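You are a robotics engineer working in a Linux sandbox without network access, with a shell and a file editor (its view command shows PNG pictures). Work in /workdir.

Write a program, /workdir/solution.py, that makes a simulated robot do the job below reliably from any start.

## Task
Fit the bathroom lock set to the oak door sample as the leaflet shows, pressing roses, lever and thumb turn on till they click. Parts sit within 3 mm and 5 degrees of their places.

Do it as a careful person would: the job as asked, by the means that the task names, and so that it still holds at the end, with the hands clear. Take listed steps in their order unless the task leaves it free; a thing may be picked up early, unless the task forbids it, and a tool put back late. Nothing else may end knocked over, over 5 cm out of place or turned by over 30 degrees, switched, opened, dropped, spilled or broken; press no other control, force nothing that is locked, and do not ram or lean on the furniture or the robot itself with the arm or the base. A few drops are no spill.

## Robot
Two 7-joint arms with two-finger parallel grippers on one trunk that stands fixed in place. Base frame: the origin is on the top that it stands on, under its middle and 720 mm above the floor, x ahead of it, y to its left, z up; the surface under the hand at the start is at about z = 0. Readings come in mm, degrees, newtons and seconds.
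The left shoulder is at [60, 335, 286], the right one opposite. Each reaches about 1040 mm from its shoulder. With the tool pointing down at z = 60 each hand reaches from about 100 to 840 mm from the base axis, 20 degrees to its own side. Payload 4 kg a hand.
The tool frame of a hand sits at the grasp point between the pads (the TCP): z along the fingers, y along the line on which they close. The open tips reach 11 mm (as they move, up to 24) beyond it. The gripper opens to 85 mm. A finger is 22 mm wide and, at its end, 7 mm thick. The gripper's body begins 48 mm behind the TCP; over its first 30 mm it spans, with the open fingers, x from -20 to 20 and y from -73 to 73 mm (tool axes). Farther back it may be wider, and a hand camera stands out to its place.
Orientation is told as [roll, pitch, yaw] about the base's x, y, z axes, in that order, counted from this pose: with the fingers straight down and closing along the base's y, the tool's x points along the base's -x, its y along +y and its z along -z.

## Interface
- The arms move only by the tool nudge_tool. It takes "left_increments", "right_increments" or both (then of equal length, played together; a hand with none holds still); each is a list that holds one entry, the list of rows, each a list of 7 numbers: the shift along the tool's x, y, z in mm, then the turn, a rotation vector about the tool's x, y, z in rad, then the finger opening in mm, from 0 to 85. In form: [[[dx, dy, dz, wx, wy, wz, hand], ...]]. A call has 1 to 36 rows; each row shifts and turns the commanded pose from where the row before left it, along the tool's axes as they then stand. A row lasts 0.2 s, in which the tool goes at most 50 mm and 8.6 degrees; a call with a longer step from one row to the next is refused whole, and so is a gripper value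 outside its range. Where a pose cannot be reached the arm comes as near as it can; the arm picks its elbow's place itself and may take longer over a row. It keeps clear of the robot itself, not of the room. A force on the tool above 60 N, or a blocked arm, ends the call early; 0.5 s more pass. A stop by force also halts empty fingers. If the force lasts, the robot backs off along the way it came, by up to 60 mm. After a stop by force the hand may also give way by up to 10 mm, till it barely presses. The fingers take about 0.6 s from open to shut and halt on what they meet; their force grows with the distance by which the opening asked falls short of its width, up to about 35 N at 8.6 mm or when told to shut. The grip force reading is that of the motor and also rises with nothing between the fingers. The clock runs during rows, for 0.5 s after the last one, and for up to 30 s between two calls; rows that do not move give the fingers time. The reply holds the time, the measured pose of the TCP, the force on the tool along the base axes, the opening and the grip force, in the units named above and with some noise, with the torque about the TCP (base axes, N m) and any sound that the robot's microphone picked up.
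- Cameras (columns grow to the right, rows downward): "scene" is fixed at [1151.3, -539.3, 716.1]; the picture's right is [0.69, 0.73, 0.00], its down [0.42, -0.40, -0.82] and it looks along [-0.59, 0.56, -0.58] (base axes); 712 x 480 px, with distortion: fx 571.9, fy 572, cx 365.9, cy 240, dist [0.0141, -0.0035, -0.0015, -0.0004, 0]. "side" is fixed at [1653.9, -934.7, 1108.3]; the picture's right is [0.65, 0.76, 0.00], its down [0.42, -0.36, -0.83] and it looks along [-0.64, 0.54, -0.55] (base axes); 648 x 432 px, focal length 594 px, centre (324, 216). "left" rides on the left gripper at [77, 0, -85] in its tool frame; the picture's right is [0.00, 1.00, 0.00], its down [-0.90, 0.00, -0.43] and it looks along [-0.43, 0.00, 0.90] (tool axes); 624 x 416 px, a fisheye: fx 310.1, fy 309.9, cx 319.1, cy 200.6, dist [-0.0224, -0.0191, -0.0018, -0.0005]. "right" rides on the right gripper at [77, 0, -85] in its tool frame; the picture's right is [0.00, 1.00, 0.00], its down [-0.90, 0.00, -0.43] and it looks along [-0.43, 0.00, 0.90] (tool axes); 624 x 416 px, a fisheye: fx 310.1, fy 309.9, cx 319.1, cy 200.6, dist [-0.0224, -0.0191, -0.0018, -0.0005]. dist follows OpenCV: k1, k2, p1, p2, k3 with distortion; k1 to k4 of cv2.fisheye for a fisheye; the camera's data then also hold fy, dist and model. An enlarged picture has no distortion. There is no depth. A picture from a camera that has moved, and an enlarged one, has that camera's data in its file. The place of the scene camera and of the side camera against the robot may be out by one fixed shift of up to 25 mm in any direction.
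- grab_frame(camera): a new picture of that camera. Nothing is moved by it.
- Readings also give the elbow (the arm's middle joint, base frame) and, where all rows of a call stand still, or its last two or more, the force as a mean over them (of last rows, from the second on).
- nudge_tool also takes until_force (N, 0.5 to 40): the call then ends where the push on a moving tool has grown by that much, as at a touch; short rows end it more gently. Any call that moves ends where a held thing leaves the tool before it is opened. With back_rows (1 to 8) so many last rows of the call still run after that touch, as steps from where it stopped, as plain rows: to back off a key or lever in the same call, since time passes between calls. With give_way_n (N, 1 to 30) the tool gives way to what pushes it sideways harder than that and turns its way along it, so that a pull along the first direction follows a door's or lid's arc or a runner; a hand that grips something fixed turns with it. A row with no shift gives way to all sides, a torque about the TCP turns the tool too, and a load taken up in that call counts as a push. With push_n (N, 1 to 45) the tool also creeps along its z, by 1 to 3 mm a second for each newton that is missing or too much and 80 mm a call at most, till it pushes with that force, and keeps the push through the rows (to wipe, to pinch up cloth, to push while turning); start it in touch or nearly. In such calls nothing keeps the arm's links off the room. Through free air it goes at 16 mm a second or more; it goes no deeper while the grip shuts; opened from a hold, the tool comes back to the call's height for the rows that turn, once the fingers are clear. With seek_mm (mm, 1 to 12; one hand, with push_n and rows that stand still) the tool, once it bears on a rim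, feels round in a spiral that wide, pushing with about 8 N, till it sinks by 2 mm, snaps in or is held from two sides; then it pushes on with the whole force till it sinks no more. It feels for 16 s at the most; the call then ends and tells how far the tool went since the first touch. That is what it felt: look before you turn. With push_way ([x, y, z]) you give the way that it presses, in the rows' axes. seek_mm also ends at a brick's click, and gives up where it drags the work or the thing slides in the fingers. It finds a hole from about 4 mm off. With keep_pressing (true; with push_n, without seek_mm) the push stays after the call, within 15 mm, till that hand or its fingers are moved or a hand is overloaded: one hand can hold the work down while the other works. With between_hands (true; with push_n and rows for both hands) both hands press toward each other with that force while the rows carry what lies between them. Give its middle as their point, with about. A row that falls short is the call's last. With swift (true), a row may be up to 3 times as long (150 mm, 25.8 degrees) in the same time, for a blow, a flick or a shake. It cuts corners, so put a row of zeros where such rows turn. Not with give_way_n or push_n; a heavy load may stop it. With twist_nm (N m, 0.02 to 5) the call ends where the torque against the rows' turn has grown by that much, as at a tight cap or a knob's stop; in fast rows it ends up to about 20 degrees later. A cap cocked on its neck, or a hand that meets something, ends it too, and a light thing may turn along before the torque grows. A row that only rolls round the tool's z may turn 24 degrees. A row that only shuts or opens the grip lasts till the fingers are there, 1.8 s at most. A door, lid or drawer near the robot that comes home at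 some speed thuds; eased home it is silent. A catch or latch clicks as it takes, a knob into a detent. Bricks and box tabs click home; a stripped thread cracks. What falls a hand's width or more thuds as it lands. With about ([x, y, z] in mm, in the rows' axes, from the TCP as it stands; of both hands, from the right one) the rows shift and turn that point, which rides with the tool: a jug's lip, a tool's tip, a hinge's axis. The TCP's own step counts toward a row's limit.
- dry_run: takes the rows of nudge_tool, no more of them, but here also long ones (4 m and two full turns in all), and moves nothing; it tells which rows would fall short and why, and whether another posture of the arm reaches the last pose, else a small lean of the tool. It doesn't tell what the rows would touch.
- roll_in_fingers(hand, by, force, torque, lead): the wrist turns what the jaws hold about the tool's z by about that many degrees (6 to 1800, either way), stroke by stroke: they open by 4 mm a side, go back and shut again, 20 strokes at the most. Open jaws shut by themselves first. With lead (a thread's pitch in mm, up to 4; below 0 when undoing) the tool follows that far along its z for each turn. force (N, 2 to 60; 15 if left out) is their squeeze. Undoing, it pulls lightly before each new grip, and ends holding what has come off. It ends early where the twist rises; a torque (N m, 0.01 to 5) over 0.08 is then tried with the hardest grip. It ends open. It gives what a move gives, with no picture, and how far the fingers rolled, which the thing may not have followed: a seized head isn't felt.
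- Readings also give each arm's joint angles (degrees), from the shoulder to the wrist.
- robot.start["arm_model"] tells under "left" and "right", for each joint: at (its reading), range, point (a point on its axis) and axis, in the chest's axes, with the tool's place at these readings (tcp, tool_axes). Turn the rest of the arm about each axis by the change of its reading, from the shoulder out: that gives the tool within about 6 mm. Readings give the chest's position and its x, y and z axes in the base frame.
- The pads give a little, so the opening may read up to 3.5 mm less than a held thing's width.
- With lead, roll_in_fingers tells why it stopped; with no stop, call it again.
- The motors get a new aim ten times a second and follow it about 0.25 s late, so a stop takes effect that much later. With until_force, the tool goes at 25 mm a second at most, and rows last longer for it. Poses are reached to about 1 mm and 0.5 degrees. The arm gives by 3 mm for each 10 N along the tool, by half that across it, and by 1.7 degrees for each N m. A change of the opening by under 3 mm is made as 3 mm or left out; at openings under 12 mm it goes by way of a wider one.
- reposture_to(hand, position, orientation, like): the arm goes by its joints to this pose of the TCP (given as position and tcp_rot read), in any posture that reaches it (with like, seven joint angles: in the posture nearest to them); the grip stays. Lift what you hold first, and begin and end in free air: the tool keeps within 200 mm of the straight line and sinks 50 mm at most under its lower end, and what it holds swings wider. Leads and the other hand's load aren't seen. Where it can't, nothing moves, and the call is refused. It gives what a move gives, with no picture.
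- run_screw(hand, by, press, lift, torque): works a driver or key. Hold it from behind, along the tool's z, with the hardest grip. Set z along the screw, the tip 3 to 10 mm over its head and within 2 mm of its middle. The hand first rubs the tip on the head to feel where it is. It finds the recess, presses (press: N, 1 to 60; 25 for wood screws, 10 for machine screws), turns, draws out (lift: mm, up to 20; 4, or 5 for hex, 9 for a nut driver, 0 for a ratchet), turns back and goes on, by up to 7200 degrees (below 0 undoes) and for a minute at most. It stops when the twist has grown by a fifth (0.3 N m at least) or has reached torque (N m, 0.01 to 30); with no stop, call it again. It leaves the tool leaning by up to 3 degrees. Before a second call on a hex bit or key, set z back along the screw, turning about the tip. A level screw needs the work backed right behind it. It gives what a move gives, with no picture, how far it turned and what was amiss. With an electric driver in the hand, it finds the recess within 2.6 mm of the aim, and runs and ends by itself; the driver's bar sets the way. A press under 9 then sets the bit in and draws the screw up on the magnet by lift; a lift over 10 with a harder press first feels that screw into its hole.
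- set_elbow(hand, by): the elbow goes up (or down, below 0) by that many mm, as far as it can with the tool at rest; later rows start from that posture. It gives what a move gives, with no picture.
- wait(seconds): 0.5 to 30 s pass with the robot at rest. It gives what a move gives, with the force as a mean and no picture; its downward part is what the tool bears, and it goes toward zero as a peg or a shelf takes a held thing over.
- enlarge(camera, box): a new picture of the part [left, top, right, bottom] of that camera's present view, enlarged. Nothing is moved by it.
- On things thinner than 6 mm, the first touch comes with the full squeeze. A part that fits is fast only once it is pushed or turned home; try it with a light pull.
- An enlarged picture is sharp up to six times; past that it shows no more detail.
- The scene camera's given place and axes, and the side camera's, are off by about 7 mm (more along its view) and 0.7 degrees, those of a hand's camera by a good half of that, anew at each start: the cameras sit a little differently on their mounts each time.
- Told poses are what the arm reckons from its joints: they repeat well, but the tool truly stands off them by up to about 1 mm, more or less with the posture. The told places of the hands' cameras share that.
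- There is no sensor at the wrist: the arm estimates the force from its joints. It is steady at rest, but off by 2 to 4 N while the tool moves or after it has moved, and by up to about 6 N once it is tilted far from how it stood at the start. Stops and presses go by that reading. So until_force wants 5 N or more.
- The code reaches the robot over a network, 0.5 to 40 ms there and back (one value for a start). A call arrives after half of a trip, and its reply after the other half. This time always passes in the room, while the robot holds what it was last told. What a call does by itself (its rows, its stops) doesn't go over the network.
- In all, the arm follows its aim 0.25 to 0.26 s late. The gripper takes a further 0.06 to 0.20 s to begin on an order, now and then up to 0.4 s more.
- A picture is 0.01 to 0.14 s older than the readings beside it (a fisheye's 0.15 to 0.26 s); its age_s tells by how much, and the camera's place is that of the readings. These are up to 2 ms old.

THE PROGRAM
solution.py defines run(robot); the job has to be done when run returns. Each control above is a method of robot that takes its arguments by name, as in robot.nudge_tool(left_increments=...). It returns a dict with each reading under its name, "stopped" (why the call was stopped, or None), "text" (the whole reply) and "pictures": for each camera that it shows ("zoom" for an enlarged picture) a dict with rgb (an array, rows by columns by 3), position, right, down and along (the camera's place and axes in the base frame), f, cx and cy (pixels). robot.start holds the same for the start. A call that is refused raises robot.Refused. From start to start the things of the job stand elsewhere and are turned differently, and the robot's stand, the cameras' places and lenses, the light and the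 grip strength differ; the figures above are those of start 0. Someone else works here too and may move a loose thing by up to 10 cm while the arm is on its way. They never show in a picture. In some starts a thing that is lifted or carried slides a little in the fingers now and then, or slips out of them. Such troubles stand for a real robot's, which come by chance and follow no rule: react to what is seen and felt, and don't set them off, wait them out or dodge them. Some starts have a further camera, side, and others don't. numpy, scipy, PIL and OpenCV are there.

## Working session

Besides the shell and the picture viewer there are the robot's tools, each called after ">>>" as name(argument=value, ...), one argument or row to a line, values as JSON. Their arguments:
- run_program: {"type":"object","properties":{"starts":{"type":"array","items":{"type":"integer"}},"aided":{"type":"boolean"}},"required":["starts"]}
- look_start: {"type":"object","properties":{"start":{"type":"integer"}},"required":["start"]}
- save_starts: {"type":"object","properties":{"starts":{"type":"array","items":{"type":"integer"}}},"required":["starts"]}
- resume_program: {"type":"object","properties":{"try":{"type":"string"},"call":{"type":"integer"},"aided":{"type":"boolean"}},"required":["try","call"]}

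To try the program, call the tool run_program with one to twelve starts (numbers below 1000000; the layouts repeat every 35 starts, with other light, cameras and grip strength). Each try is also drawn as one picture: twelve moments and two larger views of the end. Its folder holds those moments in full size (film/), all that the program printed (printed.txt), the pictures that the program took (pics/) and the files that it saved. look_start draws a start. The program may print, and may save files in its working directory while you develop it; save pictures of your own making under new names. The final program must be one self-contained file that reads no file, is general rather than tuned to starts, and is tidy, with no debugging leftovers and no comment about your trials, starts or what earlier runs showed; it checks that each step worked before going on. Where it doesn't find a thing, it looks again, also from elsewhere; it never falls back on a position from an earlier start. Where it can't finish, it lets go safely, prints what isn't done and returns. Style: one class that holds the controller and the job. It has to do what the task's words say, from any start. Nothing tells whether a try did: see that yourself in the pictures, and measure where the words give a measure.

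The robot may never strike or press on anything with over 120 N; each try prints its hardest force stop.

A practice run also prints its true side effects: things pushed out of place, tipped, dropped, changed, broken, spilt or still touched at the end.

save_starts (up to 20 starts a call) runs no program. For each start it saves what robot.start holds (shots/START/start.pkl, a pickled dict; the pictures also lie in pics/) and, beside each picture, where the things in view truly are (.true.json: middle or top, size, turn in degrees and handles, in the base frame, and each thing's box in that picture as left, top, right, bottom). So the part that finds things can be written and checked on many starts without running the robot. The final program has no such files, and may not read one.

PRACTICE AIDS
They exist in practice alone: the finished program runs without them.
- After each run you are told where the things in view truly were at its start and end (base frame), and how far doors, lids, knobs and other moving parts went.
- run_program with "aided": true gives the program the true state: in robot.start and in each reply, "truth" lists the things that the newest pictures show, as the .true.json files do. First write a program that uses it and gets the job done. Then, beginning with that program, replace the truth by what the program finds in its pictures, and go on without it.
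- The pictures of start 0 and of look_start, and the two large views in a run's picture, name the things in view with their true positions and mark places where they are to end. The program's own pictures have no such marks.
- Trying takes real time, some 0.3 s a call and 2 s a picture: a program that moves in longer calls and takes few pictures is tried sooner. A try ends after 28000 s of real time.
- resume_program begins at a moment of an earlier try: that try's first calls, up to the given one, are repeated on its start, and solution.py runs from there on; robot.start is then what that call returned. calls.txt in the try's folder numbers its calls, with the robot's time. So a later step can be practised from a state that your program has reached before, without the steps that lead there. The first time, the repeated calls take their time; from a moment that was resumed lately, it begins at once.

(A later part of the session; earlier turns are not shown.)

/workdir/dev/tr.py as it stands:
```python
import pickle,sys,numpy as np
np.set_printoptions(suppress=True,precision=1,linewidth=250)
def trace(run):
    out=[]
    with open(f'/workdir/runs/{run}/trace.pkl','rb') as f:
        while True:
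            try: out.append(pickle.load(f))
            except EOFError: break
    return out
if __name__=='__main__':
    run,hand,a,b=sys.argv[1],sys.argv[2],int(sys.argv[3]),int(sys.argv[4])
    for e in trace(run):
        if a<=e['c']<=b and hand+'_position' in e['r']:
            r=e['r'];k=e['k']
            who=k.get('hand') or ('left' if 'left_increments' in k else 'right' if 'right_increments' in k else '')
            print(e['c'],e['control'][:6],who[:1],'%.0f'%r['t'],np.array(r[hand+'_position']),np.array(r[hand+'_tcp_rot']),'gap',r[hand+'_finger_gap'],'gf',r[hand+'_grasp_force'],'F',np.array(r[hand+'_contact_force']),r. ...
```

```bash
cd /workdir; for d in runs/02[2-9]_* runs/030_*; do [ -f $d/log.txt ] && grep 'plan_pick.*rose' $d/log.txt | sed "s|^|$d |" | cut -c1-170; done; grep -n -A22 'ROSE = ' src/20_models.py | head -60
```

```text
runs/022_start12  570 c311  plan_pick first rose  right cost 1.8 lean 19 w52 open 70 fits True
runs/022_start12  661 c354  plan_pick first rose  right cost 0.6 lean 21 w52 open 70 fits True
runs/022_start12  792 c423  plan_pick second rose  right cost 0.2 lean 0 w52 open 70 fits True
runs/022_start5  482 c263  plan_pick first rose  right cost 0.6 lean 0 w52 open 70 fits True
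runs/022_start5  601 c330  plan_pick second rose  left cost 1.3 lean 10 w52 open 70 fits True
runs/022_start7  843 c463  plan_pick first rose  right cost 0.3 lean 1 w52 open 70 fits True
runs/022_start7  964 c530  plan_pick second rose  right cost 0.3 lean 0 w52 open 70 fits True
runs/023_start1  583 c243  plan_pick first rose  right cost 0.1 lean 1 w52 open 70 fits True
runs/023_start1  734 c302  plan_pick second rose  left cost 0.2 lean 0 w52 open 70 fits True
runs/023_start3  578 c248  plan_pick first rose  right cost 0.3 lean 1 w52 open 70 fits True
runs/023_start3  715 c304  plan_pick second rose  left cost 0.3 lean 0 w52 open 70 fits True
runs/023_start9  693 c299  plan_pick first rose  right cost 0.2 lean 0 w52 open 70 fits True
runs/023_start9  805 c343  plan_pick first rose  right cost 0.2 lean 0 w52 open 70 fits True
runs/023_start9  887 c379  plan_pick first rose  right cost 0.3 lean 1 w52 open 70 fits False
runs/023_start9 1013 c430  plan_pick first rose  left cost 0.4 lean 0 w52 open 70 fits True
runs/023_start9 1146 c482  plan_pick first rose  left cost 2.1 lean 4 w52 open 70 fits False
runs/023_start9 1232 c519   plan_pick second rose  left cost 0.2 lean 4 w52 open 70 fits False
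runs/023_start9 1275 c539  plan_pick first rose  right cost 1.5 lean 2 w52 open 70 fits False
runs/023_start9 1432 c607  plan_pick second rose  left cost 1.7 lean 2 w52 open 70 fits False
runs/024_start0  476 c249  plan_pick first rose  right cost 1.2 lean 10 w52 open 70 fits True
runs/024_start0  566 c294  plan_pick second rose  left cost 1.1 lean 17 w52 open 70 fits True
runs/024_start10  468 c243  plan_pick first rose  right cost 0.2 lean 0 w52 open 70 fits True
runs/024_start10  582 c304  plan_pick second rose  right cost 0.3 lean 0 w52 open 70 fits True
runs/024_start11  534 c269  plan_pick first rose  right cost 0.4 lean 0 w52 open 70 fits True
runs/024_start11  626 c315  plan_pick second rose  left cost 1.0 lean 16 w52 open 70 fits True
runs/024_start2  564 c290  plan_pick first rose  right cost 0.2 lean 0 w52 open 70 fits True
runs/024_start2  767 c378  plan_pick second rose  left cost 1.1 lean 10 w52 open 70 fits True
runs/024_start4  515 c262  plan_pick first rose  right cost 0.1 lean 0 w52 open 70 fits True
runs/024_start4  627 c317  plan_pick second rose  left cost 0.3 lean 0 w52 open 70 fits True
runs/024_start6  567 c292  plan_pick first rose  right cost 0.2 lean 0 w52 open 70 fits True
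runs/024_start6  688 c351  plan_pick second rose  right cost 1.4 lean 0 w52 open 70 fits True
runs/024_start6  788 c398  plan_pick second rose  left cost 0.6 lean 20 w52 open 70 fits True
runs/024_start6  998 c484  plan_pick second rose  left cost 0.7 lean 21 w52 open 70 fits True
runs/024_start6 1173 c550  plan_pick second rose  left cost 0.2 lean 0 w52 open 70 fits True
runs/024_start7  544 c280  plan_pick first rose  right cost 0.2 lean 0 w52 open 70 fits True
runs/024_start7  636 c325  plan_pick second rose  right cost 0.1 lean 0 w52 open 70 fits True
runs/024_start7  803 c401  plan_pick second rose  right cost 0.2 lean 0 w52 open 70 fits True
runs/024_start8  496 c261  plan_pick first rose  right cost 0.2 lean 0 w52 open 70 fits True
runs/024_start8  522 c276  plan_pick first rose  right cost 0.6 lean 20 w52 open 70 fits True
runs/024_start8  604 c313  plan_pick first rose  right cost 0.2 lean 0 w52 open 70 fits True
runs/024_start8  709 c367  plan_pick second rose  left cost 1.6 lean 2 w52 open 70 fits False
runs/024_start8  744 c383  plan_pick second rose  left cost 1.8 lean 4 w52 open 70 fits False
runs/030_start10  461 c242  plan_pick first rose  right cost 0.3 lean 0 w52 open 70 fits True
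runs/030_start10  568 c297  plan_pick second rose  right cost 0.3 lean 0 w52 open 70 fits True
runs/030_start13  468 c246  plan_pick first rose  right cost 0.2 lean 0 w52 open 70 fits True
runs/030_start13  575 c299  plan_pick second rose  right cost 0.4 lean 0 w52 open 70 fits True
runs/030_start15  512 c276  plan_pick first rose  right cost 0.3 lean 0 w52 open 70 fits True
runs/030_start15  656 c339  plan_pick second rose  right cost 0.9 lean 10 w52 open 70 fits True
runs/030_start15  761 c390  plan_pick second rose  right cost 1.0 lean 11 w52 open 70 fits True
runs/030_start16  503 c262  plan_pick first rose  right cost 0.2 lean 0 w52 open 70 fits True
runs/030_start16  606 c313  plan_pick second rose  right cost 0.2 lean 0 w52 open 70 fits True
runs/030_start17  475 c252  plan_pick first rose  right cost 1.7 lean 19 w52 open 70 fits True
runs/030_start17  614 c322  plan_pick second rose  right cost 0.2 lean 0 w52 open 70 fits True
runs/030_start18  440 c242  plan_pick first rose  right cost 0.2 lean 0 w52 open 70 fits True
runs/030_start18  521 c286  plan_pick second rose  left cost 2.1 lean 30 w52 open 70 fits False
runs/030_start18  578 c306  plan_pick second rose  right cost 0.5 lean 20 w52 open 70 fits True
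runs/030_start20  470 c251  plan_pick first rose  right cost 0.3 lean 0 w52 open 70 fits True
runs/030_start20  571 c300  plan_pick first rose  right cost 0.5 lean 20 w52 open 70 fits True
runs/030_start20  678 c353  plan_pick second rose  left cost 1.7 lean 1 w52 open 70 fits False
runs/030_start21  480 c246  plan_pick first rose  right cost 0.2 lean 0 w52 open 70 fits True
runs/030_start21  587 c300  plan_pick second rose  left cost 0.5 lean 18 w52 open 70 fits True
runs/030_start21  617 c316  plan_pick second rose  left cost 0.5 lean 18 w52 open 70 fits True
runs/030_start21  646 c332  plan_pick second rose  left cost 0.5 lean 18 w52 open 70 fits True
runs/030_start21  676 c348  plan_pick second rose  left cost 0.5 lean 19 w52 open 70 fits True
runs/030_start21  705 c364  plan_pick second rose  left cost 0.5 lean 18 w52 open 70 fits True
runs/030_start23  460 c245  plan_pick first rose  right cost 0.3 lean 0 w52 open 70 fits True
runs/030_start23  553 c289  plan_pick first rose  right cost 0.5 lean 21 w52 open 70 fits True
runs/030_start23  738 c378  plan_pick second rose  right cost 2.3 lean 33 w52 open 70 fits False
runs/030_start23  857 c423  plan_pick second rose  right cost 3.8 lean 49 w52 open 70 fits False
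runs/030_start25  492 c254  plan_pick first rose  right cost 0.2 lean 0 w52 open 70 fits True
runs/030_start25  580 c299  plan_pick second rose  left cost 2.6 lean 37 w52 open 70 fits False
runs/030_start25  627 c320  plan_pick second rose  right cost 0.2 lean 0 w52 open 70 fits True
103:DOOR, LEAFLET, ROSE = door_shape(), leaflet_shape(), rose_shape()
104-BOARDS = [box((-355, -155), (-30, 95), (0, 6)), box((155, 355), (-50, 105), (0, 14))]
105-PLINTH = box((-125, 125), (10, 130), (0, 22))
106-RACKS = BOARDS + [box((-340, -310), (-15, 81), (6, 26)), box((-274, -260), (0, 60), (6, 14)),
107-                  box((-194, -180), (0, 60), (6, 14)), box((318, 342), (66, 82), (14, 45)),
108-                  box((262, 268), (-18, -12), (14, 26)), box((326, 334), (-24, -16), (14, 26))]
109-FIXTURES = DOOR.solids + [PLINTH] + RACKS
110-STATION = shape(DOOR.solids + BOARDS + [PLINTH], [DOOR.edges] + [edges_of(s, 6) for s in BOARDS + [PLINTH]])
111-LADDER = [box((-300, 300), (376, 824), (-700, 200)), box((-258, 258), (376, 392), (180, 324))] + [
112-    Solid(frame((281 * k, 600, 175), (-0.28 * k, 0, 1), Y), np.array([depth, width, 930]), 0.0, False)
113-    for k in (1, -1) for depth, width in ((29, 222), (44, 195))]
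114-WORKTOP = box((-520, 560), (-400, 335), (-50, 50))
115-TABLE = box((-2000, 2000), (-2000, 2000), (-100, 0))
116-APRON = box((-60, 55), (-70, 0), (0, 50))
117-LEAFLET_ZONE = box((40, 600), (105, 380), (0, 270))
118-SHAPES = {'latch': tube_shape(28.5, 11, 2.5, 6.2, 4.5, 'steel'), 'bolt': tube_shape(22, 2, 0.6, 4.8, 3.5, 'brass'),
119-          'thick spindle': spindle_shape(4, 80, 'steel'), 'thin spindle': spindle_shape(3, 72, 'brass'),
120-          'rose': ROSE, 'lever': lever_shape(), 'thumb turn': thumb_turn_shape()}
121-SPINDLE_RACK = {'thick spindle': shift(-325, 65, 6), 'thin spindle': shift(-325, 0, 6)}
122-SEATS = {'latch': shift(LATCH_X, 0, MORTISE_Z), 'bolt': shift(BOLT_X, 0, MORTISE_Z),
123-         'thick spindle': shift(LATCH_X, BACKSET, 12), 'thin spindle': shift(BOLT_X, BACKSET, 12),
124-         'first rose': shift(LATCH_X, BACKSET, DOOR_TOP), 'second rose': shift(BOLT_X, BACKSET, DOOR_TOP),
125-         'lever': shift(LATCH_X, BACKSET, 70), 'thumb turn': shift(BOLT_X, BACKSET, 70)}
```

```bash
cd /workdir; sed -n '/^ 6[4-9][0-9] /,/^ 7[5-9][0-9] .*plan_pick/p' runs/030_start15/log.txt | grep -v 'feel\|slide_in\|REFUSED' | cut -c1-200; python3 dev/tr.py 030_start15 right 340 348; echo; sed -n '/^ 68[0-9] /,/^ 7[5-9][0-9] .*plan_pick/p' runs/024_start6/log.txt | grep -v 'feel\|slide_in\|REFUSED' | cut -c1-200; echo;  sed -n '/^ 58[0-9] /,/^ 7[0-9][0-9] .*find_lugs/p' runs/030_start21/log.txt | grep -v 'feel\|slide_in\|REFUSED' | cut -c1-200; python3 dev/tr.py 030_start21 left 305 310;  python3 dev/tr.py 030_start21 left 321 326; python3 dev/tr.py 030_start21 left 369 374
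```

```text
 648 c331      > nudge_tool snap | 14 (right hand): the force on the tool changed by as much as was asked
 650 c333  push first rose  left -0.2
 650 c333 fit_part first rose v51-59 
 656 c339  locate second rose v60-61 sc0.92  err [-1.7 -1.5 -0.3] tilt 0/0 yaw -87
 656 c339  plan_pick second rose  right cost 0.9 lean 10 w52 open 70 fits True
 670 c347   !! grip right second rose the fingers did not get it
 671 c348  !! pick second rose the fingers did not get it
 684 c355  !! locate second rose it is no longer where it was
 746 c383  survey  v65-73 second [ 158. -136.    5.] thumb t[ 67. -77.   8.] lever[334. -31.  18.] ERR 4 4 1
 761 c390  locate second rose v74-75 sc0.84  err [-2.  -0.8 -0.2] tilt 21/21 yaw 0
 761 c390  plan_pick second rose  right cost 1.0 lean 11 w52 open 70 fits True
340 repost r 661 [704.2 -50.6 131.9] [  -0.3   10.1 -133.4] gap 28.1 gf 0.0 F [ 1.4 -1.9  0.1]  
341 wait  662 [704.3 -50.9 132. ] [  -0.4   10.1 -133.5] gap 28.1 gf 0.0 F [ 1.4 -2.   0.1]  
343 nudge_ r 664 [704.3 -50.9 131.8] [  -0.4   10.1 -133.5] gap 70.6 gf 0.0 F [ 1.4 -2.   0.1]  
344 nudge_ r 665 [711.1 -42.7  67.2] [  -0.6    9.8 -133.5] gap 70.6 gf 0.1 F [0.  0.1 0. ]  
345 nudge_ r 667 [715.1 -37.8  31.7] [  -0.6    9.8 -133.6] gap 70.6 gf 0.1 F [-0.1  0.1  1. ]  
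346 nudge_ r 668 [715.2 -37.8  31.9] [  -0.6    9.8 -133.6] gap 0.0 gf 30.2 F [-0.1  0.   1. ]  
347 nudge_ r 670 [715.1 -37.8  31.8] [  -0.6    9.8 -133.6] gap 61.6 gf 0.0 F [-0.1  0.   1. ]  
348 nudge_ r 671 [703.8 -51.2 129.8] [  -0.6    9.8 -133.5] gap 61.6 gf 0.0 F [ 1.2  0.1 -0.8]  

 688 c351  locate second rose v66-67 sc0.70  err [-0.7 -0.4 -0.4] tilt 0/0 yaw 40
 688 c351  plan_pick second rose  right cost 1.4 lean 0 w52 open 70 fits True
 707 c361   !! grip right second rose the fingers did not get it
 709 c362  !! pick second rose the fingers did not get it
 722 c370  !! locate second rose it is no longer where it was
 756 c392  survey  v71-77 second [ 17. 195.  11.] lever[241.  -6.  23.] thumb t[ 65. -95.  12.] ERR 2 2 1
 788 c398  locate second rose v78-79 sc0.84  err [-0.6 -0.6  0.1] tilt 20/21 yaw 4
 788 c398  plan_pick second rose  left cost 0.6 lean 20 w52 open 70 fits True

 587 c300  locate second rose v54-55 sc0.84  err [-0.   1.1  0.6] tilt 18/19 yaw -51
 587 c300  plan_pick second rose  left cost 0.5 lean 18 w52 open 70 fits True
 602 c308   grip left second rose  gap 51.6
 604 c309     > LOST nudge_tool None the second rose has slipped out of the fingers
 604 c309  !! pick second rose the second rose has slipped out of the fingers
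 617 c316  locate second rose v57-58 sc0.87  err [0.1 1.5 0.7] tilt 18/18 yaw -39
 617 c316  plan_pick second rose  left cost 0.5 lean 18 w52 open 70 fits True
 632 c324   grip left second rose  gap 50.8
 634 c325     > LOST nudge_tool None the second rose has slipped out of the fingers
 634 c325  !! pick second rose the second rose has slipped out of the fingers
 646 c332  locate second rose v60-61 sc0.86  err [0.1 0.9 0.2] tilt 18/19 yaw -38
 646 c332  plan_pick second rose  left cost 0.5 lean 18 w52 open 70 fits True
 661 c340   grip left second rose  gap 51.3
 663 c341     > LOST nudge_tool None the second rose has slipped out of the fingers
 663 c341  !! pick second rose the second rose has slipped out of the fingers
 676 c348  locate second rose v63-64 sc0.87  err [0.1 1.  0.5] tilt 19/19 yaw -37
 676 c348  plan_pick second rose  left cost 0.5 lean 19 w52 open 70 fits True
 691 c356   grip left second rose  gap 51.3
 692 c357     > LOST nudge_tool None the second rose has slipped out of the fingers
 692 c357  !! pick second rose the second rose has slipped out of the fingers
 705 c364  locate second rose v66-67 sc0.87  err [-0.2  0.9  0.6] tilt 18/19 yaw 45
 705 c364  plan_pick second rose  left cost 0.5 lean 18 w52 open 70 fits True
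 720 c372   grip left second rose  gap 51.9
 722 c373  pick second rose v68-68 m0.56
 734 c380   check_load left  sup 195/339 18/209 change [-0.1  0.1 -0.8 -0.4 -1.4 -0. ] gap 51.9 err [0.6 0.3 0.9] tilt 69/68 yaw 67
 734 c380  find_lugs left v69-70 err [0.6 0.3 0.9] tilt 69/68 yaw -0
305 nudge_ l 597 [591.6  52.4 128.7] [ -7.1  16.8 156. ] gap 70.5 gf 0.1 F [ 2.1 -0.7 -0.4]  
306 nudge_ l 598 [611.4  52.   67.5] [ -7.1  16.7 156. ] gap 70.5 gf 0.0 F [ 0.7  0.2 -0.5]  
307 nudge_ l 601 [622.9  52.7  33.6] [ -7.1  16.7 156.1] gap 70.5 gf 0.0 F [ 2.  -0.7  0.8]  
308 nudge_ l 602 [622.8  51.7  34.3] [ -7.2  16.9 155.9] gap 51.6 gf 58.0 F [ 1.1 -2.9  1. ]  
310 repost l 608 [224.9 299.6 404.5] [   0.     0.1 -175.5] gap 0.0 gf 45.9 F [ 2.2 -1.5 -0.3]  
321 nudge_ l 627 [592.6  52.3 129.4] [ -3.3  17.5 169.1] gap 70.5 gf 0.0 F [ 2.  -1.6 -0.5]  
322 nudge_ l 628 [612.9  51.7  67.6] [ -3.3  17.6 169.1] gap 70.5 gf 0.0 F [0.8 0.2 0.2]  
323 nudge_ l 630 [623.1  52.3  33.4] [ -3.3  17.5 169.1] gap 70.5 gf 0.2 F [ 1.2 -0.6 -0.2]  
324 nudge_ l 632 [622.8  51.3  33.4] [ -3.2  17.5 168.5] gap 50.8 gf 57.3 F [ 0.  -1.8  0.7]  
326 repost l 637 [225.6 299.7 404.5] [   0.2    0.1 -164.7] gap 0.0 gf 45.9 F [ 0.9 -0.8 -0.7]  
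369 nudge_ l 715 [591.2  52.4 129.2] [ -8.7  16.3 150.6] gap 70.5 gf 0.0 F [ 2.3  0.3 -0.1]  
370 nudge_ l 716 [612.   52.3  67.1] [ -8.7  16.4 150.6] gap 70.5 gf 0.1 F [ 2.  -1.5  0.7]  
371 nudge_ l 718 [622.2  52.   33.1] [ -9.2  16.2 150.5] gap 70.5 gf 0.1 F [1.7 0.7 0.5]  
372 nudge_ l 720 [621.9  52.   33.2] [ -9.1  16.2 150.8] gap 51.9 gf 57.7 F [ 1.7  0.5 -0.3]  
373 nudge_ l 722 [622.5  51.7 133.4] [ -9.1  16.2 150.8] gap 51.9 gf 57.7 F [1.9 0.1 0.1]  
374 repost l 724 [604.8  -2.9 124.7] [  12.1    3.1 -172.4] gap 51.9 gf 58.4 F [ 1.2 -0.2  0.2]  
```

```bash
cd /workdir; grep -n -A22 'def rose_shape' src/20_models.py; cat dev/show.py; sed -n '/^def fingers/,/^def hand_balls/p' src/20_models.py; grep -n 'def tip_reach' -A6 src/*.py
```

```text
53:def rose_shape():
54-    """Origin in the middle of the underside, the two lugs along x."""
55-    disc = rod((0, 0, 0), (0, 0, 8), 26)
56-    lugs = [rod((x, 0, -length), (x, 0, 0), r) for x in (-LUG_X, LUG_X) for length, r in ((7.5, 2.9), (9, 2))]
57-    lug_edges = [edge for x in (-LUG_X, LUG_X) for edge in (
58-        line((x, 0, -7.5), (x, 0, 0), 0 * Z, 0 * Z, 2.9, 0.4), circle(x * X, -Z, 2.9, step=0.7), circle(x * X - 9 * Z, -Z, 2, step=0.6))]
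59-    faces = [circle(9 * Z, Z, 25, step=1.2), circle(9 * Z, Z, 8.45, step=0.8), circle(0 * Z, -Z, 8.45, step=0.8)]
60-    rose = shape([disc] + lugs, [edges_of(disc, 1.5)] + faces, colour='steel', lean=30, way=-Z, depth=28, nose=0 * Z,
61-                 symmetries=HALF_TURN, pushed=(28, (0, 0, 9), FIRM))
62-    solid = norm(rose.points[:, :2], axis=1) > 8.5
63-    rose.points, rose.normals = rose.points[solid], rose.normals[solid]
64-    rose.lugs = SimpleNamespace(solids=rose.solids, edges=np.concatenate(lug_edges), middle=0 * Z)
65-    return rose
66-
67-
68-def socket_parts(square, hub_radius, hub_top):
69-    solids = [rod((0, 0, 1), (0, 0, 5), 8), rod((0, 0, 5), (0, 0, hub_top), hub_radius)]
70-    edges = [edges_of(s, 1.0) for s in solids]
71-    return solids, edges + [circle(0 * Z, -Z, 7.1, step=1.0), rectangle(0 * Z, square * Y, square * X, 0.5)]
72-
73-
74-def lever_shape():
75-    """Origin in the mouth of the socket, the grip along y."""
# show.py SIZE COLS [-o] run:k,k,k ...   (-o: overlay held part and known parts)
exec(open('/workdir/dev/dv.py').read())
size,cols=map(int,sys.argv[1:3]);ims=[]
for a in sys.argv[3:]:
    if a=='-o': continue
    run,ks=a.split(':')
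    for k in ks.split(','):
        R=rec(run.replace('_','_start'),int(k));v=R.view;items=[(shape_of(n),m) for n,m in {**R.parts,**dict(R.held.values())}.items()] if '-o' in sys.argv else []
        s=size/max(v.rgb.shape[:2]);w=SimpleNamespace(**vars(v));w.rgb=cv2.resize(v.rgb,None,fx=s,fy=s,interpolation=cv2.INTER_AREA);w.f=v.f*s;w.centre=(v.centre+.5)*s-.5
        ims.append(label(draw(w,items),run+':'+k))
grid(ims,cols)
def fingers(gap):
    tip, solids = tip_reach(gap), []
    for k in (1, -1):
        def span(a, b):
            return sorted((k * (gap / 2 + a), k * (gap / 2 + b)))
        solids += [box((-11, 11), span(0, 7.5), (tip - 38, tip)), box((-9, 9), span(7, 14), (tip - 40, tip - 6)),
                   box((-19, 19), span(2, 16), (tip - 52, tip - 37)),
                   rod((0, k * (gap / 2 + 21), tip - 47), (0, k * (53 + gap / 11), -62 - 0.3 * gap), 12)]
        solids += [rod((x, k * (gap / 2 + 8), tip - 44), (x, k * 13, -77), 7) for x in (-12, 12)]
    return solids


PALM = [box((-20, 20), (-42, 42), (-98, -62)), rod((0, 0, -95), (0, 0, -200), 39), box((62, 92), (-13, 13), (-110, -79)),
        box((35, 65), (-8, 8), (-118, -96)), box((-53, -26), (-18, 18), (-118, -78)), box((30, 74), (-46, 46), (-162, -126))]


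@lru_cache
def hand_balls(gap):
src/20_models.py:143:def tip_reach(gap):
src/20_models.py-144-    """How far the fingertips stand beyond the grasp point."""
src/20_models.py-145-    return np.sqrt(57.5 ** 2 - (gap / 2 - 5.7) ** 2) - 33.1
src/20_models.py-146-
src/20_models.py-147-
src/20_models.py-148-@lru_cache
src/20_models.py-149-def fingers(gap):
```

```bash
cd /workdir; export OMP_NUM_THREADS=1 OPENBLAS_NUM_THREADS=1; python3 dev/show.py 330 4 -o 030_21:54,55,56,59,62,66,67,68; sed -n '/^def bedded/,/^def /p' src/40_parts.py
```

```text
def bedded(model, m, supports):
    """The pose raised or lowered a little, so that the part rests on what is under it."""
    gap = distance(supports, moved(m, model.points[model.normals @ m[2, :3] < -0.5])).min()
    return shift(z=-gap) @ m if abs(gap) < 3.5 else m


def search(model, views, spots, random, furniture, lean=None, tries=6):
```

View /workdir/v/a.png

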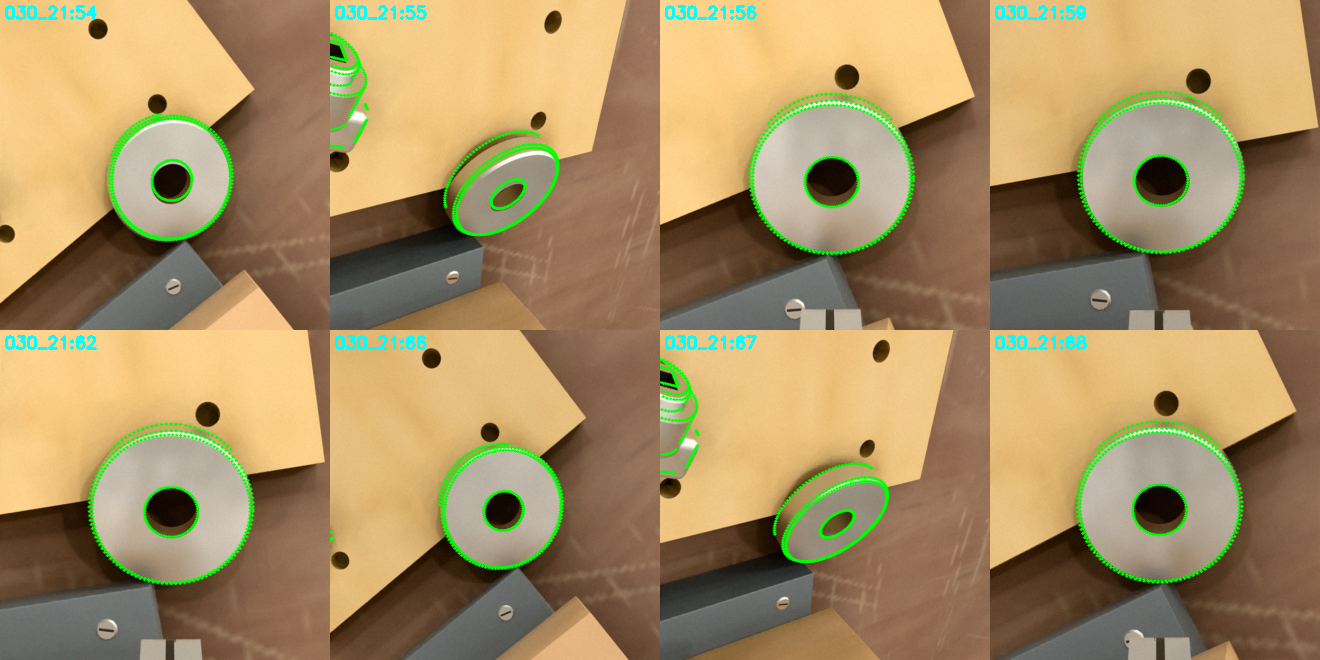

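```bash
cd /workdir; grep -B14 -A22 'stops 4 mm short' runs/030_start20/log.txt | cut -c1-200; echo; grep -B14 -A3 'stops 7 mm short' runs/030_start23/log.txt | cut -c1-200; python3 dev/tr.py 030_start23 right 320 332
```

```text
 924 c478   grip right thumb turn  gap 8.8
 926 c480  hand_over left v89-90 
 945 c489    check_load right  sup 69/143 77/157 change [-0.5 -0.2  0.3  0.  -0.7 -0. ] gap 8.8 err [ 0.  -0.5  1.3] tilt 1/0 yaw 0
 954 c494    check_load right  sup 62/142 75/153 change [ 0.4 -0.  -0.2 -0.   0.3 -0. ] gap 8.8 err [0.1 0.2 0.6] tilt 0/0 yaw -0
 961 c495   align right thumb turn v91-94 
 961 c495   spindle_top thin spindle  [ 0.   0.2 71.8]
 963 c497   slide_in right  -0.89
 965 c499    feel right  7N short [ 0.1 -0.5 -5.3] F [-0.7  0.1  0. ]
 966 c500    feel right  7N short [ 0.1 -0.5 -5.3] F [-0.2  0.5  0.1]
 973 c501       > nudge_tool  | row 3 (right hand): it sank and bears again, or is held from two sides
 973 c501    seek right   went [-1.1 -1.2  0.4] F [ 0.5  1.1 -0.5]
 974 c502    feel right  7N short [-0.1 -0.1 -5.7] F [-0.3  0.5  0.1]
 976 c503    feel right  7N short [-0.1 -0.1 -5.7] F [-0.2  0.6 -0.1]
 976 c503   slide_in right  4.23
 977 c505  !! insert right it stops 4 mm short
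 992 c515    check_load right  sup 61/146 72/166 change [-0.5  0.   2.6  0.   0.  -0. ] gap 8.8 err [-0.2 -0.9  0.8] tilt 0/0 yaw -0
1001 c520    check_load right  sup 88/186 75/164 change [ 0.4  0.3 -0.1 -0.   0.3  0. ] gap 8.8 err [0.6 0.2 1.5] tilt 0/0 yaw -0
1007 c521   align right thumb turn v95-98 
1007 c521   spindle_top thin spindle  [ 0.1  0.6 71.8]
1009 c523   slide_in right  -0.81
1011 c525   slide_in right  1.35
1013 c526   feel right  14N short [ -0.7  -0.4 -14.3] F [-1.6 -1.3  1.1]
1016 c527      > nudge_tool snap | 12 (right hand): the force on the tool changed by as much as was asked
1016 c527   feel right  26N short [ -0.3  -0.3 -19.5] F [-0.7 -0.3  0.7]
1018 c529  insert right v95-98 
1018 c529 fit_part thumb turn v86-98 
1027 c532 END cpu 231

 570 c298  pick first rose v59-59 m0.59
 580 c305   check_load right  sup 192/338 74/212 change [ 0.   0.1 -0.2 -0.5 -1.7 -0. ] gap 51.5 err [-0.4 -0.6 -0.1] tilt 68/68 yaw 2
 580 c305  find_lugs right v60-61 err [-0.4 -0.6 -0.1] tilt 68/68 yaw -0
 606 c314    check_load right  sup 209/335 135/258 change [-0.5  0.3  0.3 -0.  -0.  -0. ] gap 51.5 err [ 0.4 -0.9 -0.7] tilt 0/0 yaw 0
 613 c319    check_load right  sup 197/335 156/259 change [-0.1  0.1  0.2 -0.1  0.1 -0. ] gap 51.5 err [ 0.7 -0.4 -0.6] tilt 0/0 yaw 0
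 618 c320   align right first rose v62-65 
 618 c320   spindle_top thick spindle  [-0.4 -0.1 79.9]
 620 c322   slide_in right  -0.62
 623 c324    feel right  7N short [  0.1  -0.4 -10. ] F [-0.3 -0.5  0.9]
 624 c325    feel right  7N short [  0.2  -0.6 -10. ] F [-0.7  0.6  1.6]
 641 c326    seek right   went [ 0.9  3.2 -1.2] F [ 9. -5.  8.]
 642 c327    feel right  7N short [-0.1  0.1 -8.6] F [ 0.  -1.4  0.4]
 643 c328    feel right  7N short [-0.1  0.2 -8.6] F [ 0.9 -1.1  0.5]
 643 c328   slide_in right  7.07
 645 c330  !! insert right it stops 7 mm short
 661 c338   check_load right  sup 165/304 39/204 change [ -0.8   0.1  -1.6   0.4 -10.7   0. ] gap 50.5 err [ 0.4 -0.6 -0.1] tilt 39/41 yaw 5
 661 c338  find_lugs right v66-67 err [ 0.4 -0.6 -0.1] tilt 39/41 yaw -2
 681 c347    check_load right  sup 161/308 90/225 change [ 0.  -0.3  0.7  0.2 -0.9  0. ] gap 50.5 err [ 0.6 -0.4 -0.4] tilt 1/2 yaw 0
320 nudge_ r 618 [435.2 106.2 125.6] [  -0.9    1.4 -111.9] gap 51.5 gf 51.9 F [ 1.1  0.6 -0.1]  
321 nudge_ r 619 [434.5 106.1 118. ] [  -0.9    1.4 -111.9] gap 50.8 gf 49.3 F [-0.5  0.  -0.1]  
322 nudge_ r 620 [434.8 106.  108.1] [  -0.9    1.4 -111.9] gap 50.8 gf 49.3 F [0.2 0.9 1.2]  
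323 nudge_ r 621 [434.7 105.9 107.6] [  -0.9    1.4 -111.9] gap 50.8 gf 49.9 F [0.3 0.9 1.4]  
324 nudge_ r 623 [434.9 106.7  96.3] [  -0.9    1.5 -111.7] gap 50.8 gf 49.2 F [-0.3 -0.5  0.9]  es on the row's line, as far along as the tool got
325 nudge_ r 624 [434.8 106.9  96.3] [  -0.9    1.5 -111.8] gap 50.8 gf 48.8 F [-0.7  0.6  1.6]  es on the row's line, as far along as the tool got
326 nudge_ r 641 [435.7 110.1  95.1] [   0.2    1.4 -110. ] gap 50.5 gf 46.8 F [ 9. -5.  8.]  
327 nudge_ r 642 [435.8 110.   94.9] [   0.1    1.3 -110. ] gap 50.5 gf 47.0 F [ 0.  -1.4  0.4]  es on the row's line, as far along as the tool got
328 nudge_ r 643 [435.8 109.9  94.9] [   0.2    1.3 -110. ] gap 50.5 gf 47.0 F [ 0.9 -1.1  0.5]  es on the row's line, as far along as the tool got
329 nudge_ r 644 [435.5 110.3 125.6] [   0.1    1.3 -110. ] gap 50.5 gf 46.7 F [-0.8  0.2 -0.5]  
330 nudge_ r 645 [436.3 110.4 181.7] [   0.2    1.4 -110. ] gap 50.5 gf 47.5 F [-1.1  0.4 -0.1]  
331 repost l 647 [436.  110.4 181. ] [   0.2    1.4 -110. ] gap 50.5 gf 46.6 F [-1.1  0.4 -0.3]  
332 repost l 650 [436.  110.4 180.9] [   0.2    1.3 -110. ] gap 50.5 gf 46.5 F [-1.2  0.4 -0.2]  
```

```bash
cd /workdir; export OMP_NUM_THREADS=1 OPENBLAS_NUM_THREADS=1; python3 dev/show.py 330 4 -o 030_23:48,49,60,61,64,65,66,67; sed -n '/^def onto_lugs/,/^def /p' src/40_parts.py; grep -n 'LUG_DARK' src/*.py
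```

```text
def onto_lugs(views, rose):
    """The rose's pose turned so that its lugs lie on the darkest two spots of its underside, and how dark these are."""
    angles = np.radians(np.arange(0, 360, 2))
    rings = np.array([np.c_[r * np.cos(angles), r * np.sin(angles), z + 0 * angles] for r in (18, 19, 20) for z in (-1, -3, -5)])
    facing = [view for view in views if moved(inv(rose), view.camera[:3, 3])[2] < -60]
    shades = [np.log(sample(view.rgb, project(view, moved(rose, rings))).max(2) + 8.0).mean(0) for view in facing]
    dark = np.mean([np.median(shade) - shade for shade in shades] or [0 * angles], 0)
    dark = np.mean([np.roll(dark, k) for k in range(-2, 3)], 0).reshape(2, -1)
    pairs = (dark.min(0) + dark.mean(0)) / 2
    return rose @ turn(Z, 2 * pairs.argmax()), pairs.max()


def true_side(views, rose):
src/40_parts.py:5:SURE, LUG_DARKNESS = 0.47, 0.25
src/40_parts.py:184:    return flipped if dark > LUG_DARKNESS else upright
src/70_handle.py:244:        if dark < LUG_DARKNESS or match < 0.2:
```

View /workdir/v/a.png

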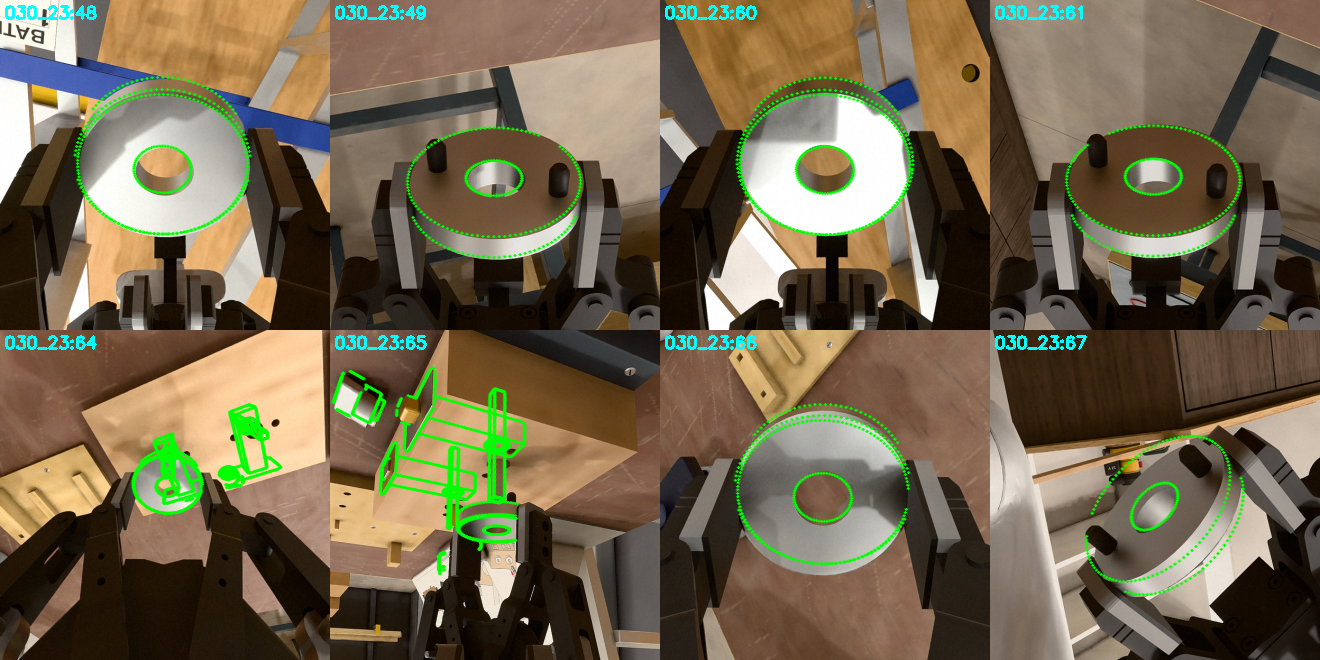

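```bash
cd /workdir; cat dev/sim.py; cat src/25_kin.py | sed -n 1,110p
```

```text
exec(open('/workdir/dev/dv.py').read());exec(open('dev/fake.py').read())
import traceback
real_fit_pose,real_fit=fit_pose,fit
def fit_pose(model,views,guess,*a,**k): return guess,.5
def fit(model,views,place,spread,*a,**k):
    if len(spread)==1:
        g=place(np.zeros(1),views[0]);fit.n=getattr(fit,'n',0)+1
        return np.zeros(1),(.6 if fit.n%36==fit.pick else .1)
    return np.zeros(len(spread)),.5
def onto_lugs(views,rose): return rose@turn(Z,40),.5
class Dry(LockFitter):
    def photo(s,c,p,r): 
        s.call('wait',seconds=.5);return SimpleNamespace(screens=[],camera=s.camera_pose(c),slack=1)
    def read(s,v): return v
    def anchored(s,v,p): return v
    def face(s,h,p,d,l,**k):
        LockFitter.face(s,h,p,d,l,**k)
        if 'along' in k: LOG.append('w%.1f'%abs(unit(p-s.camera_pose(h)[:3,3])@k['along']))
    def get_bearings(s): s.margin=22
    def check_load(s,h,views=None): pass
    def locate(s,n):
        s.parts[n]=bedded(shape_of(n),s.parts[n],s.furniture()+[TABLE])
        s.close_views(moved(s.parts[n],shape_of(n).middle),60,[n])
    def holds(s,h,w): return True
    def grip(s,h,n,part,g):
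        LockFitter.grip(s,h,n,part,g);s.robot.r[h+'_finger_gap']=g.width;s.now=s.robot.r;s.openings[h]=g.width
    def press(s,h,goal,way,forces):
        if not s.loads[h] or not s.loads[h].name.endswith('rose'): s.sounds.append('snap')
    def probe(s,h,goal,near=2.):
        LockFitter.probe(s,h,goal,near);return 7. if near==9 else 0.
    def short_of(s,h,goal,way): return max(0.,LockFitter.short_of(s,h,goal,way))
    def survey(s): raise Setback('survey')
    def recover(s,n):
        raise Setback('stop')
def wrap(n):
    f=getattr(Dry,n)
    def g(s,*a,**k):
        t=time.time();t0=s.now['t']
        try: r=f(s,*a,**k)
        except Setback as e: LOG.append('%s!(%s)'%(n,e));raise
        if n=='plan_pick': LOG.append('| %s:'%a[0][:7]+('NONE' if r is None else ' %s c%.1f/%.1f lean%.0f'%(r.hand[0],r.cost,getattr(r,'total',0),np.degrees(np.arccos(-r.tool[2,2]))))+' %.0fs'%(time.time()-t))
        elif n in('insert','find_lugs'): pass
        elif n!='pick': LOG.append('%s[%.0f,%.0fs]'%(n,s.now['t']-t0,time.time()-t))
        return r
    setattr(Dry,n,g)
for n in('plan_pick','pick','hand_over','find_lugs','put_down','insert','clear_away','push'): wrap(n)
def layout(st):
    door,leaflet,P=pickle.load(open(f'dev/lay{st}.pkl','rb'));return door,leaflet,P
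if __name__=='__main__':
  for st in map(int,sys.argv[1:]):
    s=Dry(Fake(st));s.door,s.leaflet,s.parts=layout(st);LOG=[];t=time.time();fit.pick=1+st*7%35;fit.n=0
    try: s.work()
    except Exception: traceback.print_exc()
    print(st,'T=%.0f cpu=%.0f'%(s.now['t'],time.time()-t),' '.join(LOG),flush=True)


# ---------------------------------------------------------------- arm kinematics (degrees)

def arm_chain(model, chest):
    axes = unit(model['axis'])
    cross = np.array([np.cross(np.eye(3), a) for a in axes])
    low, high = np.array(model['range']).T
    tool_axes = Rotation.from_matrix(np.array(model['tool_axes']).T).as_matrix()
    return SimpleNamespace(zero=np.array(model['at']), axes=axes, points=np.add(model['point'], chest), cross=cross,
                           square=cross @ cross, low=low, high=high, tool=pose(np.add(model['tcp'], chest), tool_axes))


def forward(chain, q):
    """Tool poses, joint points and joint axes for many postures."""
    angle = np.radians(q - chain.zero)[:, :, None, None]
    turns = np.eye(3) + np.sin(angle) * chain.cross + (1 - np.cos(angle)) * chain.square
    m = np.tile(np.eye(4), (len(q), 1, 1))
    points, axes = np.empty((2, len(q), 7, 3))
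    for i in range(7):
        points[:, i] = m[:, :3, :3] @ chain.points[i] + m[:, :3, 3]
        axes[:, i] = m[:, :3, :3] @ chain.axes[i]
        m[:, :3, :3] = m[:, :3, :3] @ turns[:, i]
        m[:, :3, 3] = points[:, i] - m[:, :3, :3] @ chain.points[i]
    return m @ chain.tool, points, axes


def limit_room(chain, q):
    return np.minimum(q - chain.low, chain.high - q)


def inverse(chain, goals, q, rounds=30, comfort=True):
    """Postures that reach the goals from the seeds q, and which of them got there.
    With comfort, the spare freedom lifts the elbow and keeps the joints off their ends."""
    q = np.array(q, float)
    for k in range(rounds + 1):
        tool, points, axes = forward(chain, q)
        spin = Rotation.from_matrix(goals[..., :3, :3] @ tool[:, :3, :3].transpose(0, 2, 1))
        error = np.c_[(goals[..., :3, 3] - tool[:, :3, 3]) / 300, spin.as_rotvec()]
        if k == rounds:
            return q, (norm(error, axis=1) < 0.004) & (limit_room(chain, q).min(1) > 3)
        jt = np.concatenate([np.cross(axes, tool[:, None, :3, 3] - points) / 300, axes], 2)
        wish = np.zeros_like(q)
        if comfort and 4 < k < rounds - 5:
            inward = np.sign(chain.low + chain.high - 2 * q)
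            wish = 0.45 * inward * np.clip(1 - limit_room(chain, q) / 35, 0, 1.2) ** 2
            wish[:, :3] += np.cross(axes[:, :3], points[:, 3:4] - points[:, :3])[:, :, 2] / 900
        j = jt.transpose(0, 2, 1)
        step = wish + (jt @ np.linalg.solve(j @ jt + 5e-4 * np.eye(6), error[..., None] - j @ wish[..., None]))[..., 0]
        q += np.degrees(step / np.maximum(1, np.abs(step).max(1, keepdims=True) / 0.6))
        q[:, 3] = np.maximum(q[:, 3], 6)
        if comfort:
            q = (q + 180) % 360 - 180


def seeds(chain, goals, now):
    """For each goal: the present posture, and elbow-up ones with the wrist bent either way."""
    wrist = goals[:, :3, 3] - 310 * goals[:, :3, 2] - chain.points[0]
    heading = np.degrees(np.arctan2(wrist[:, 1], wrist[:, 0])) * chain.axes[0, 2]
    found = [np.tile(now, (len(goals), 1))]
    for swing, bend in ((0, 60), (0, -60), (35, 60), (-35, 60)):
        found.append(np.tile([0.0, 25, swing, 95, 0, bend, 0], (len(goals), 1)))
        found[-1][:, 0] = heading - 0.7 * swing * chain.axes[0, 2] * chain.axes[2, 2] / abs(chain.axes[2, 2])
    return np.stack(found, 1)


def strain(chain, q):
    """How awkward postures are: joints near their ends, a stretched arm, a low or swung elbow."""
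    _, points, _ = forward(chain, q)
    shoulder, elbow, wrist = points[:, 1], points[:, 3], points[:, 5]
    flat = np.abs(unit(np.cross(elbow - shoulder, wrist - shoulder))[:, 2])
    ends = (np.clip(1 - limit_room(chain, q) / 28, 0, 1) ** 2).sum(1)
    return 5 * ends + 1.5 * flat ** 2 + np.clip((330 - elbow[:, 2]) / 60, 0, None) + (np.abs(q[:, 4]) > 130)


def spine(points, axes):
    """The middle line of an arm from its foot to its wrist; at each bend the two links lie side by side."""
    nodes = [points[:, 0] * (1, 1, 0), points[:, 0]]
    for joint, offset in ((1, 34), (3, 38), (5, 26)):
        nodes += [points[:, joint] + k * offset * axes[:, joint] for k in (1, -1)] + [points[:, joint + 1]]
    return np.stack(nodes, 1)


def arm_balls(points, axes):
    """Centres and radii of balls that cover upper arm, forearm and wrist."""
    nodes = spine(points, axes)
    places = np.concatenate([link + np.arange(1, count + 1) / count for link, count in enumerate((5, 5, 2, 5, 3, 1, 3), 3)])
    weights = np.maximum(1 - np.abs(places[:, None] - np.arange(len(SPINE_RADII))), 0)
    return weights @ nodes, weights @ SPINE_RADII


def between(a, b, step=45.0, degrees=8.0):
    """Poses on the straight way from a (left out) to b."""
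    spin = untwist(inv(a) @ b)[3:]
    way = b[:3, 3] - a[:3, 3]
    count = int(max(1, np.ceil(norm(way) / step), np.ceil(norm(spin) / degrees)))
    return [pose(way * k / count) @ a @ twist(np.r_[0, 0, 0, spin * k / count]) for k in range(1, count + 1)]


def follow(chain, q, start, goal):
    """The postures in which straight moves from the start poses leave the arm, and which can be made."""
    count = len(between(start[0], goal[0], 30))
    spin = Rotation.from_matrix(goal[:, :3, :3] @ start[:, :3, :3].swapaxes(1, 2)).as_rotvec()
    good = np.ones(len(q), bool)
    for share in np.arange(1, count + 1) / count:
        step = start + share * (goal - start)
        step[:, :3, :3] = Rotation.from_rotvec(share * spin).as_matrix() @ start[:, :3, :3]
        q, reached = inverse(chain, step, q, 3, False)
        good &= reached
    return q, good
```

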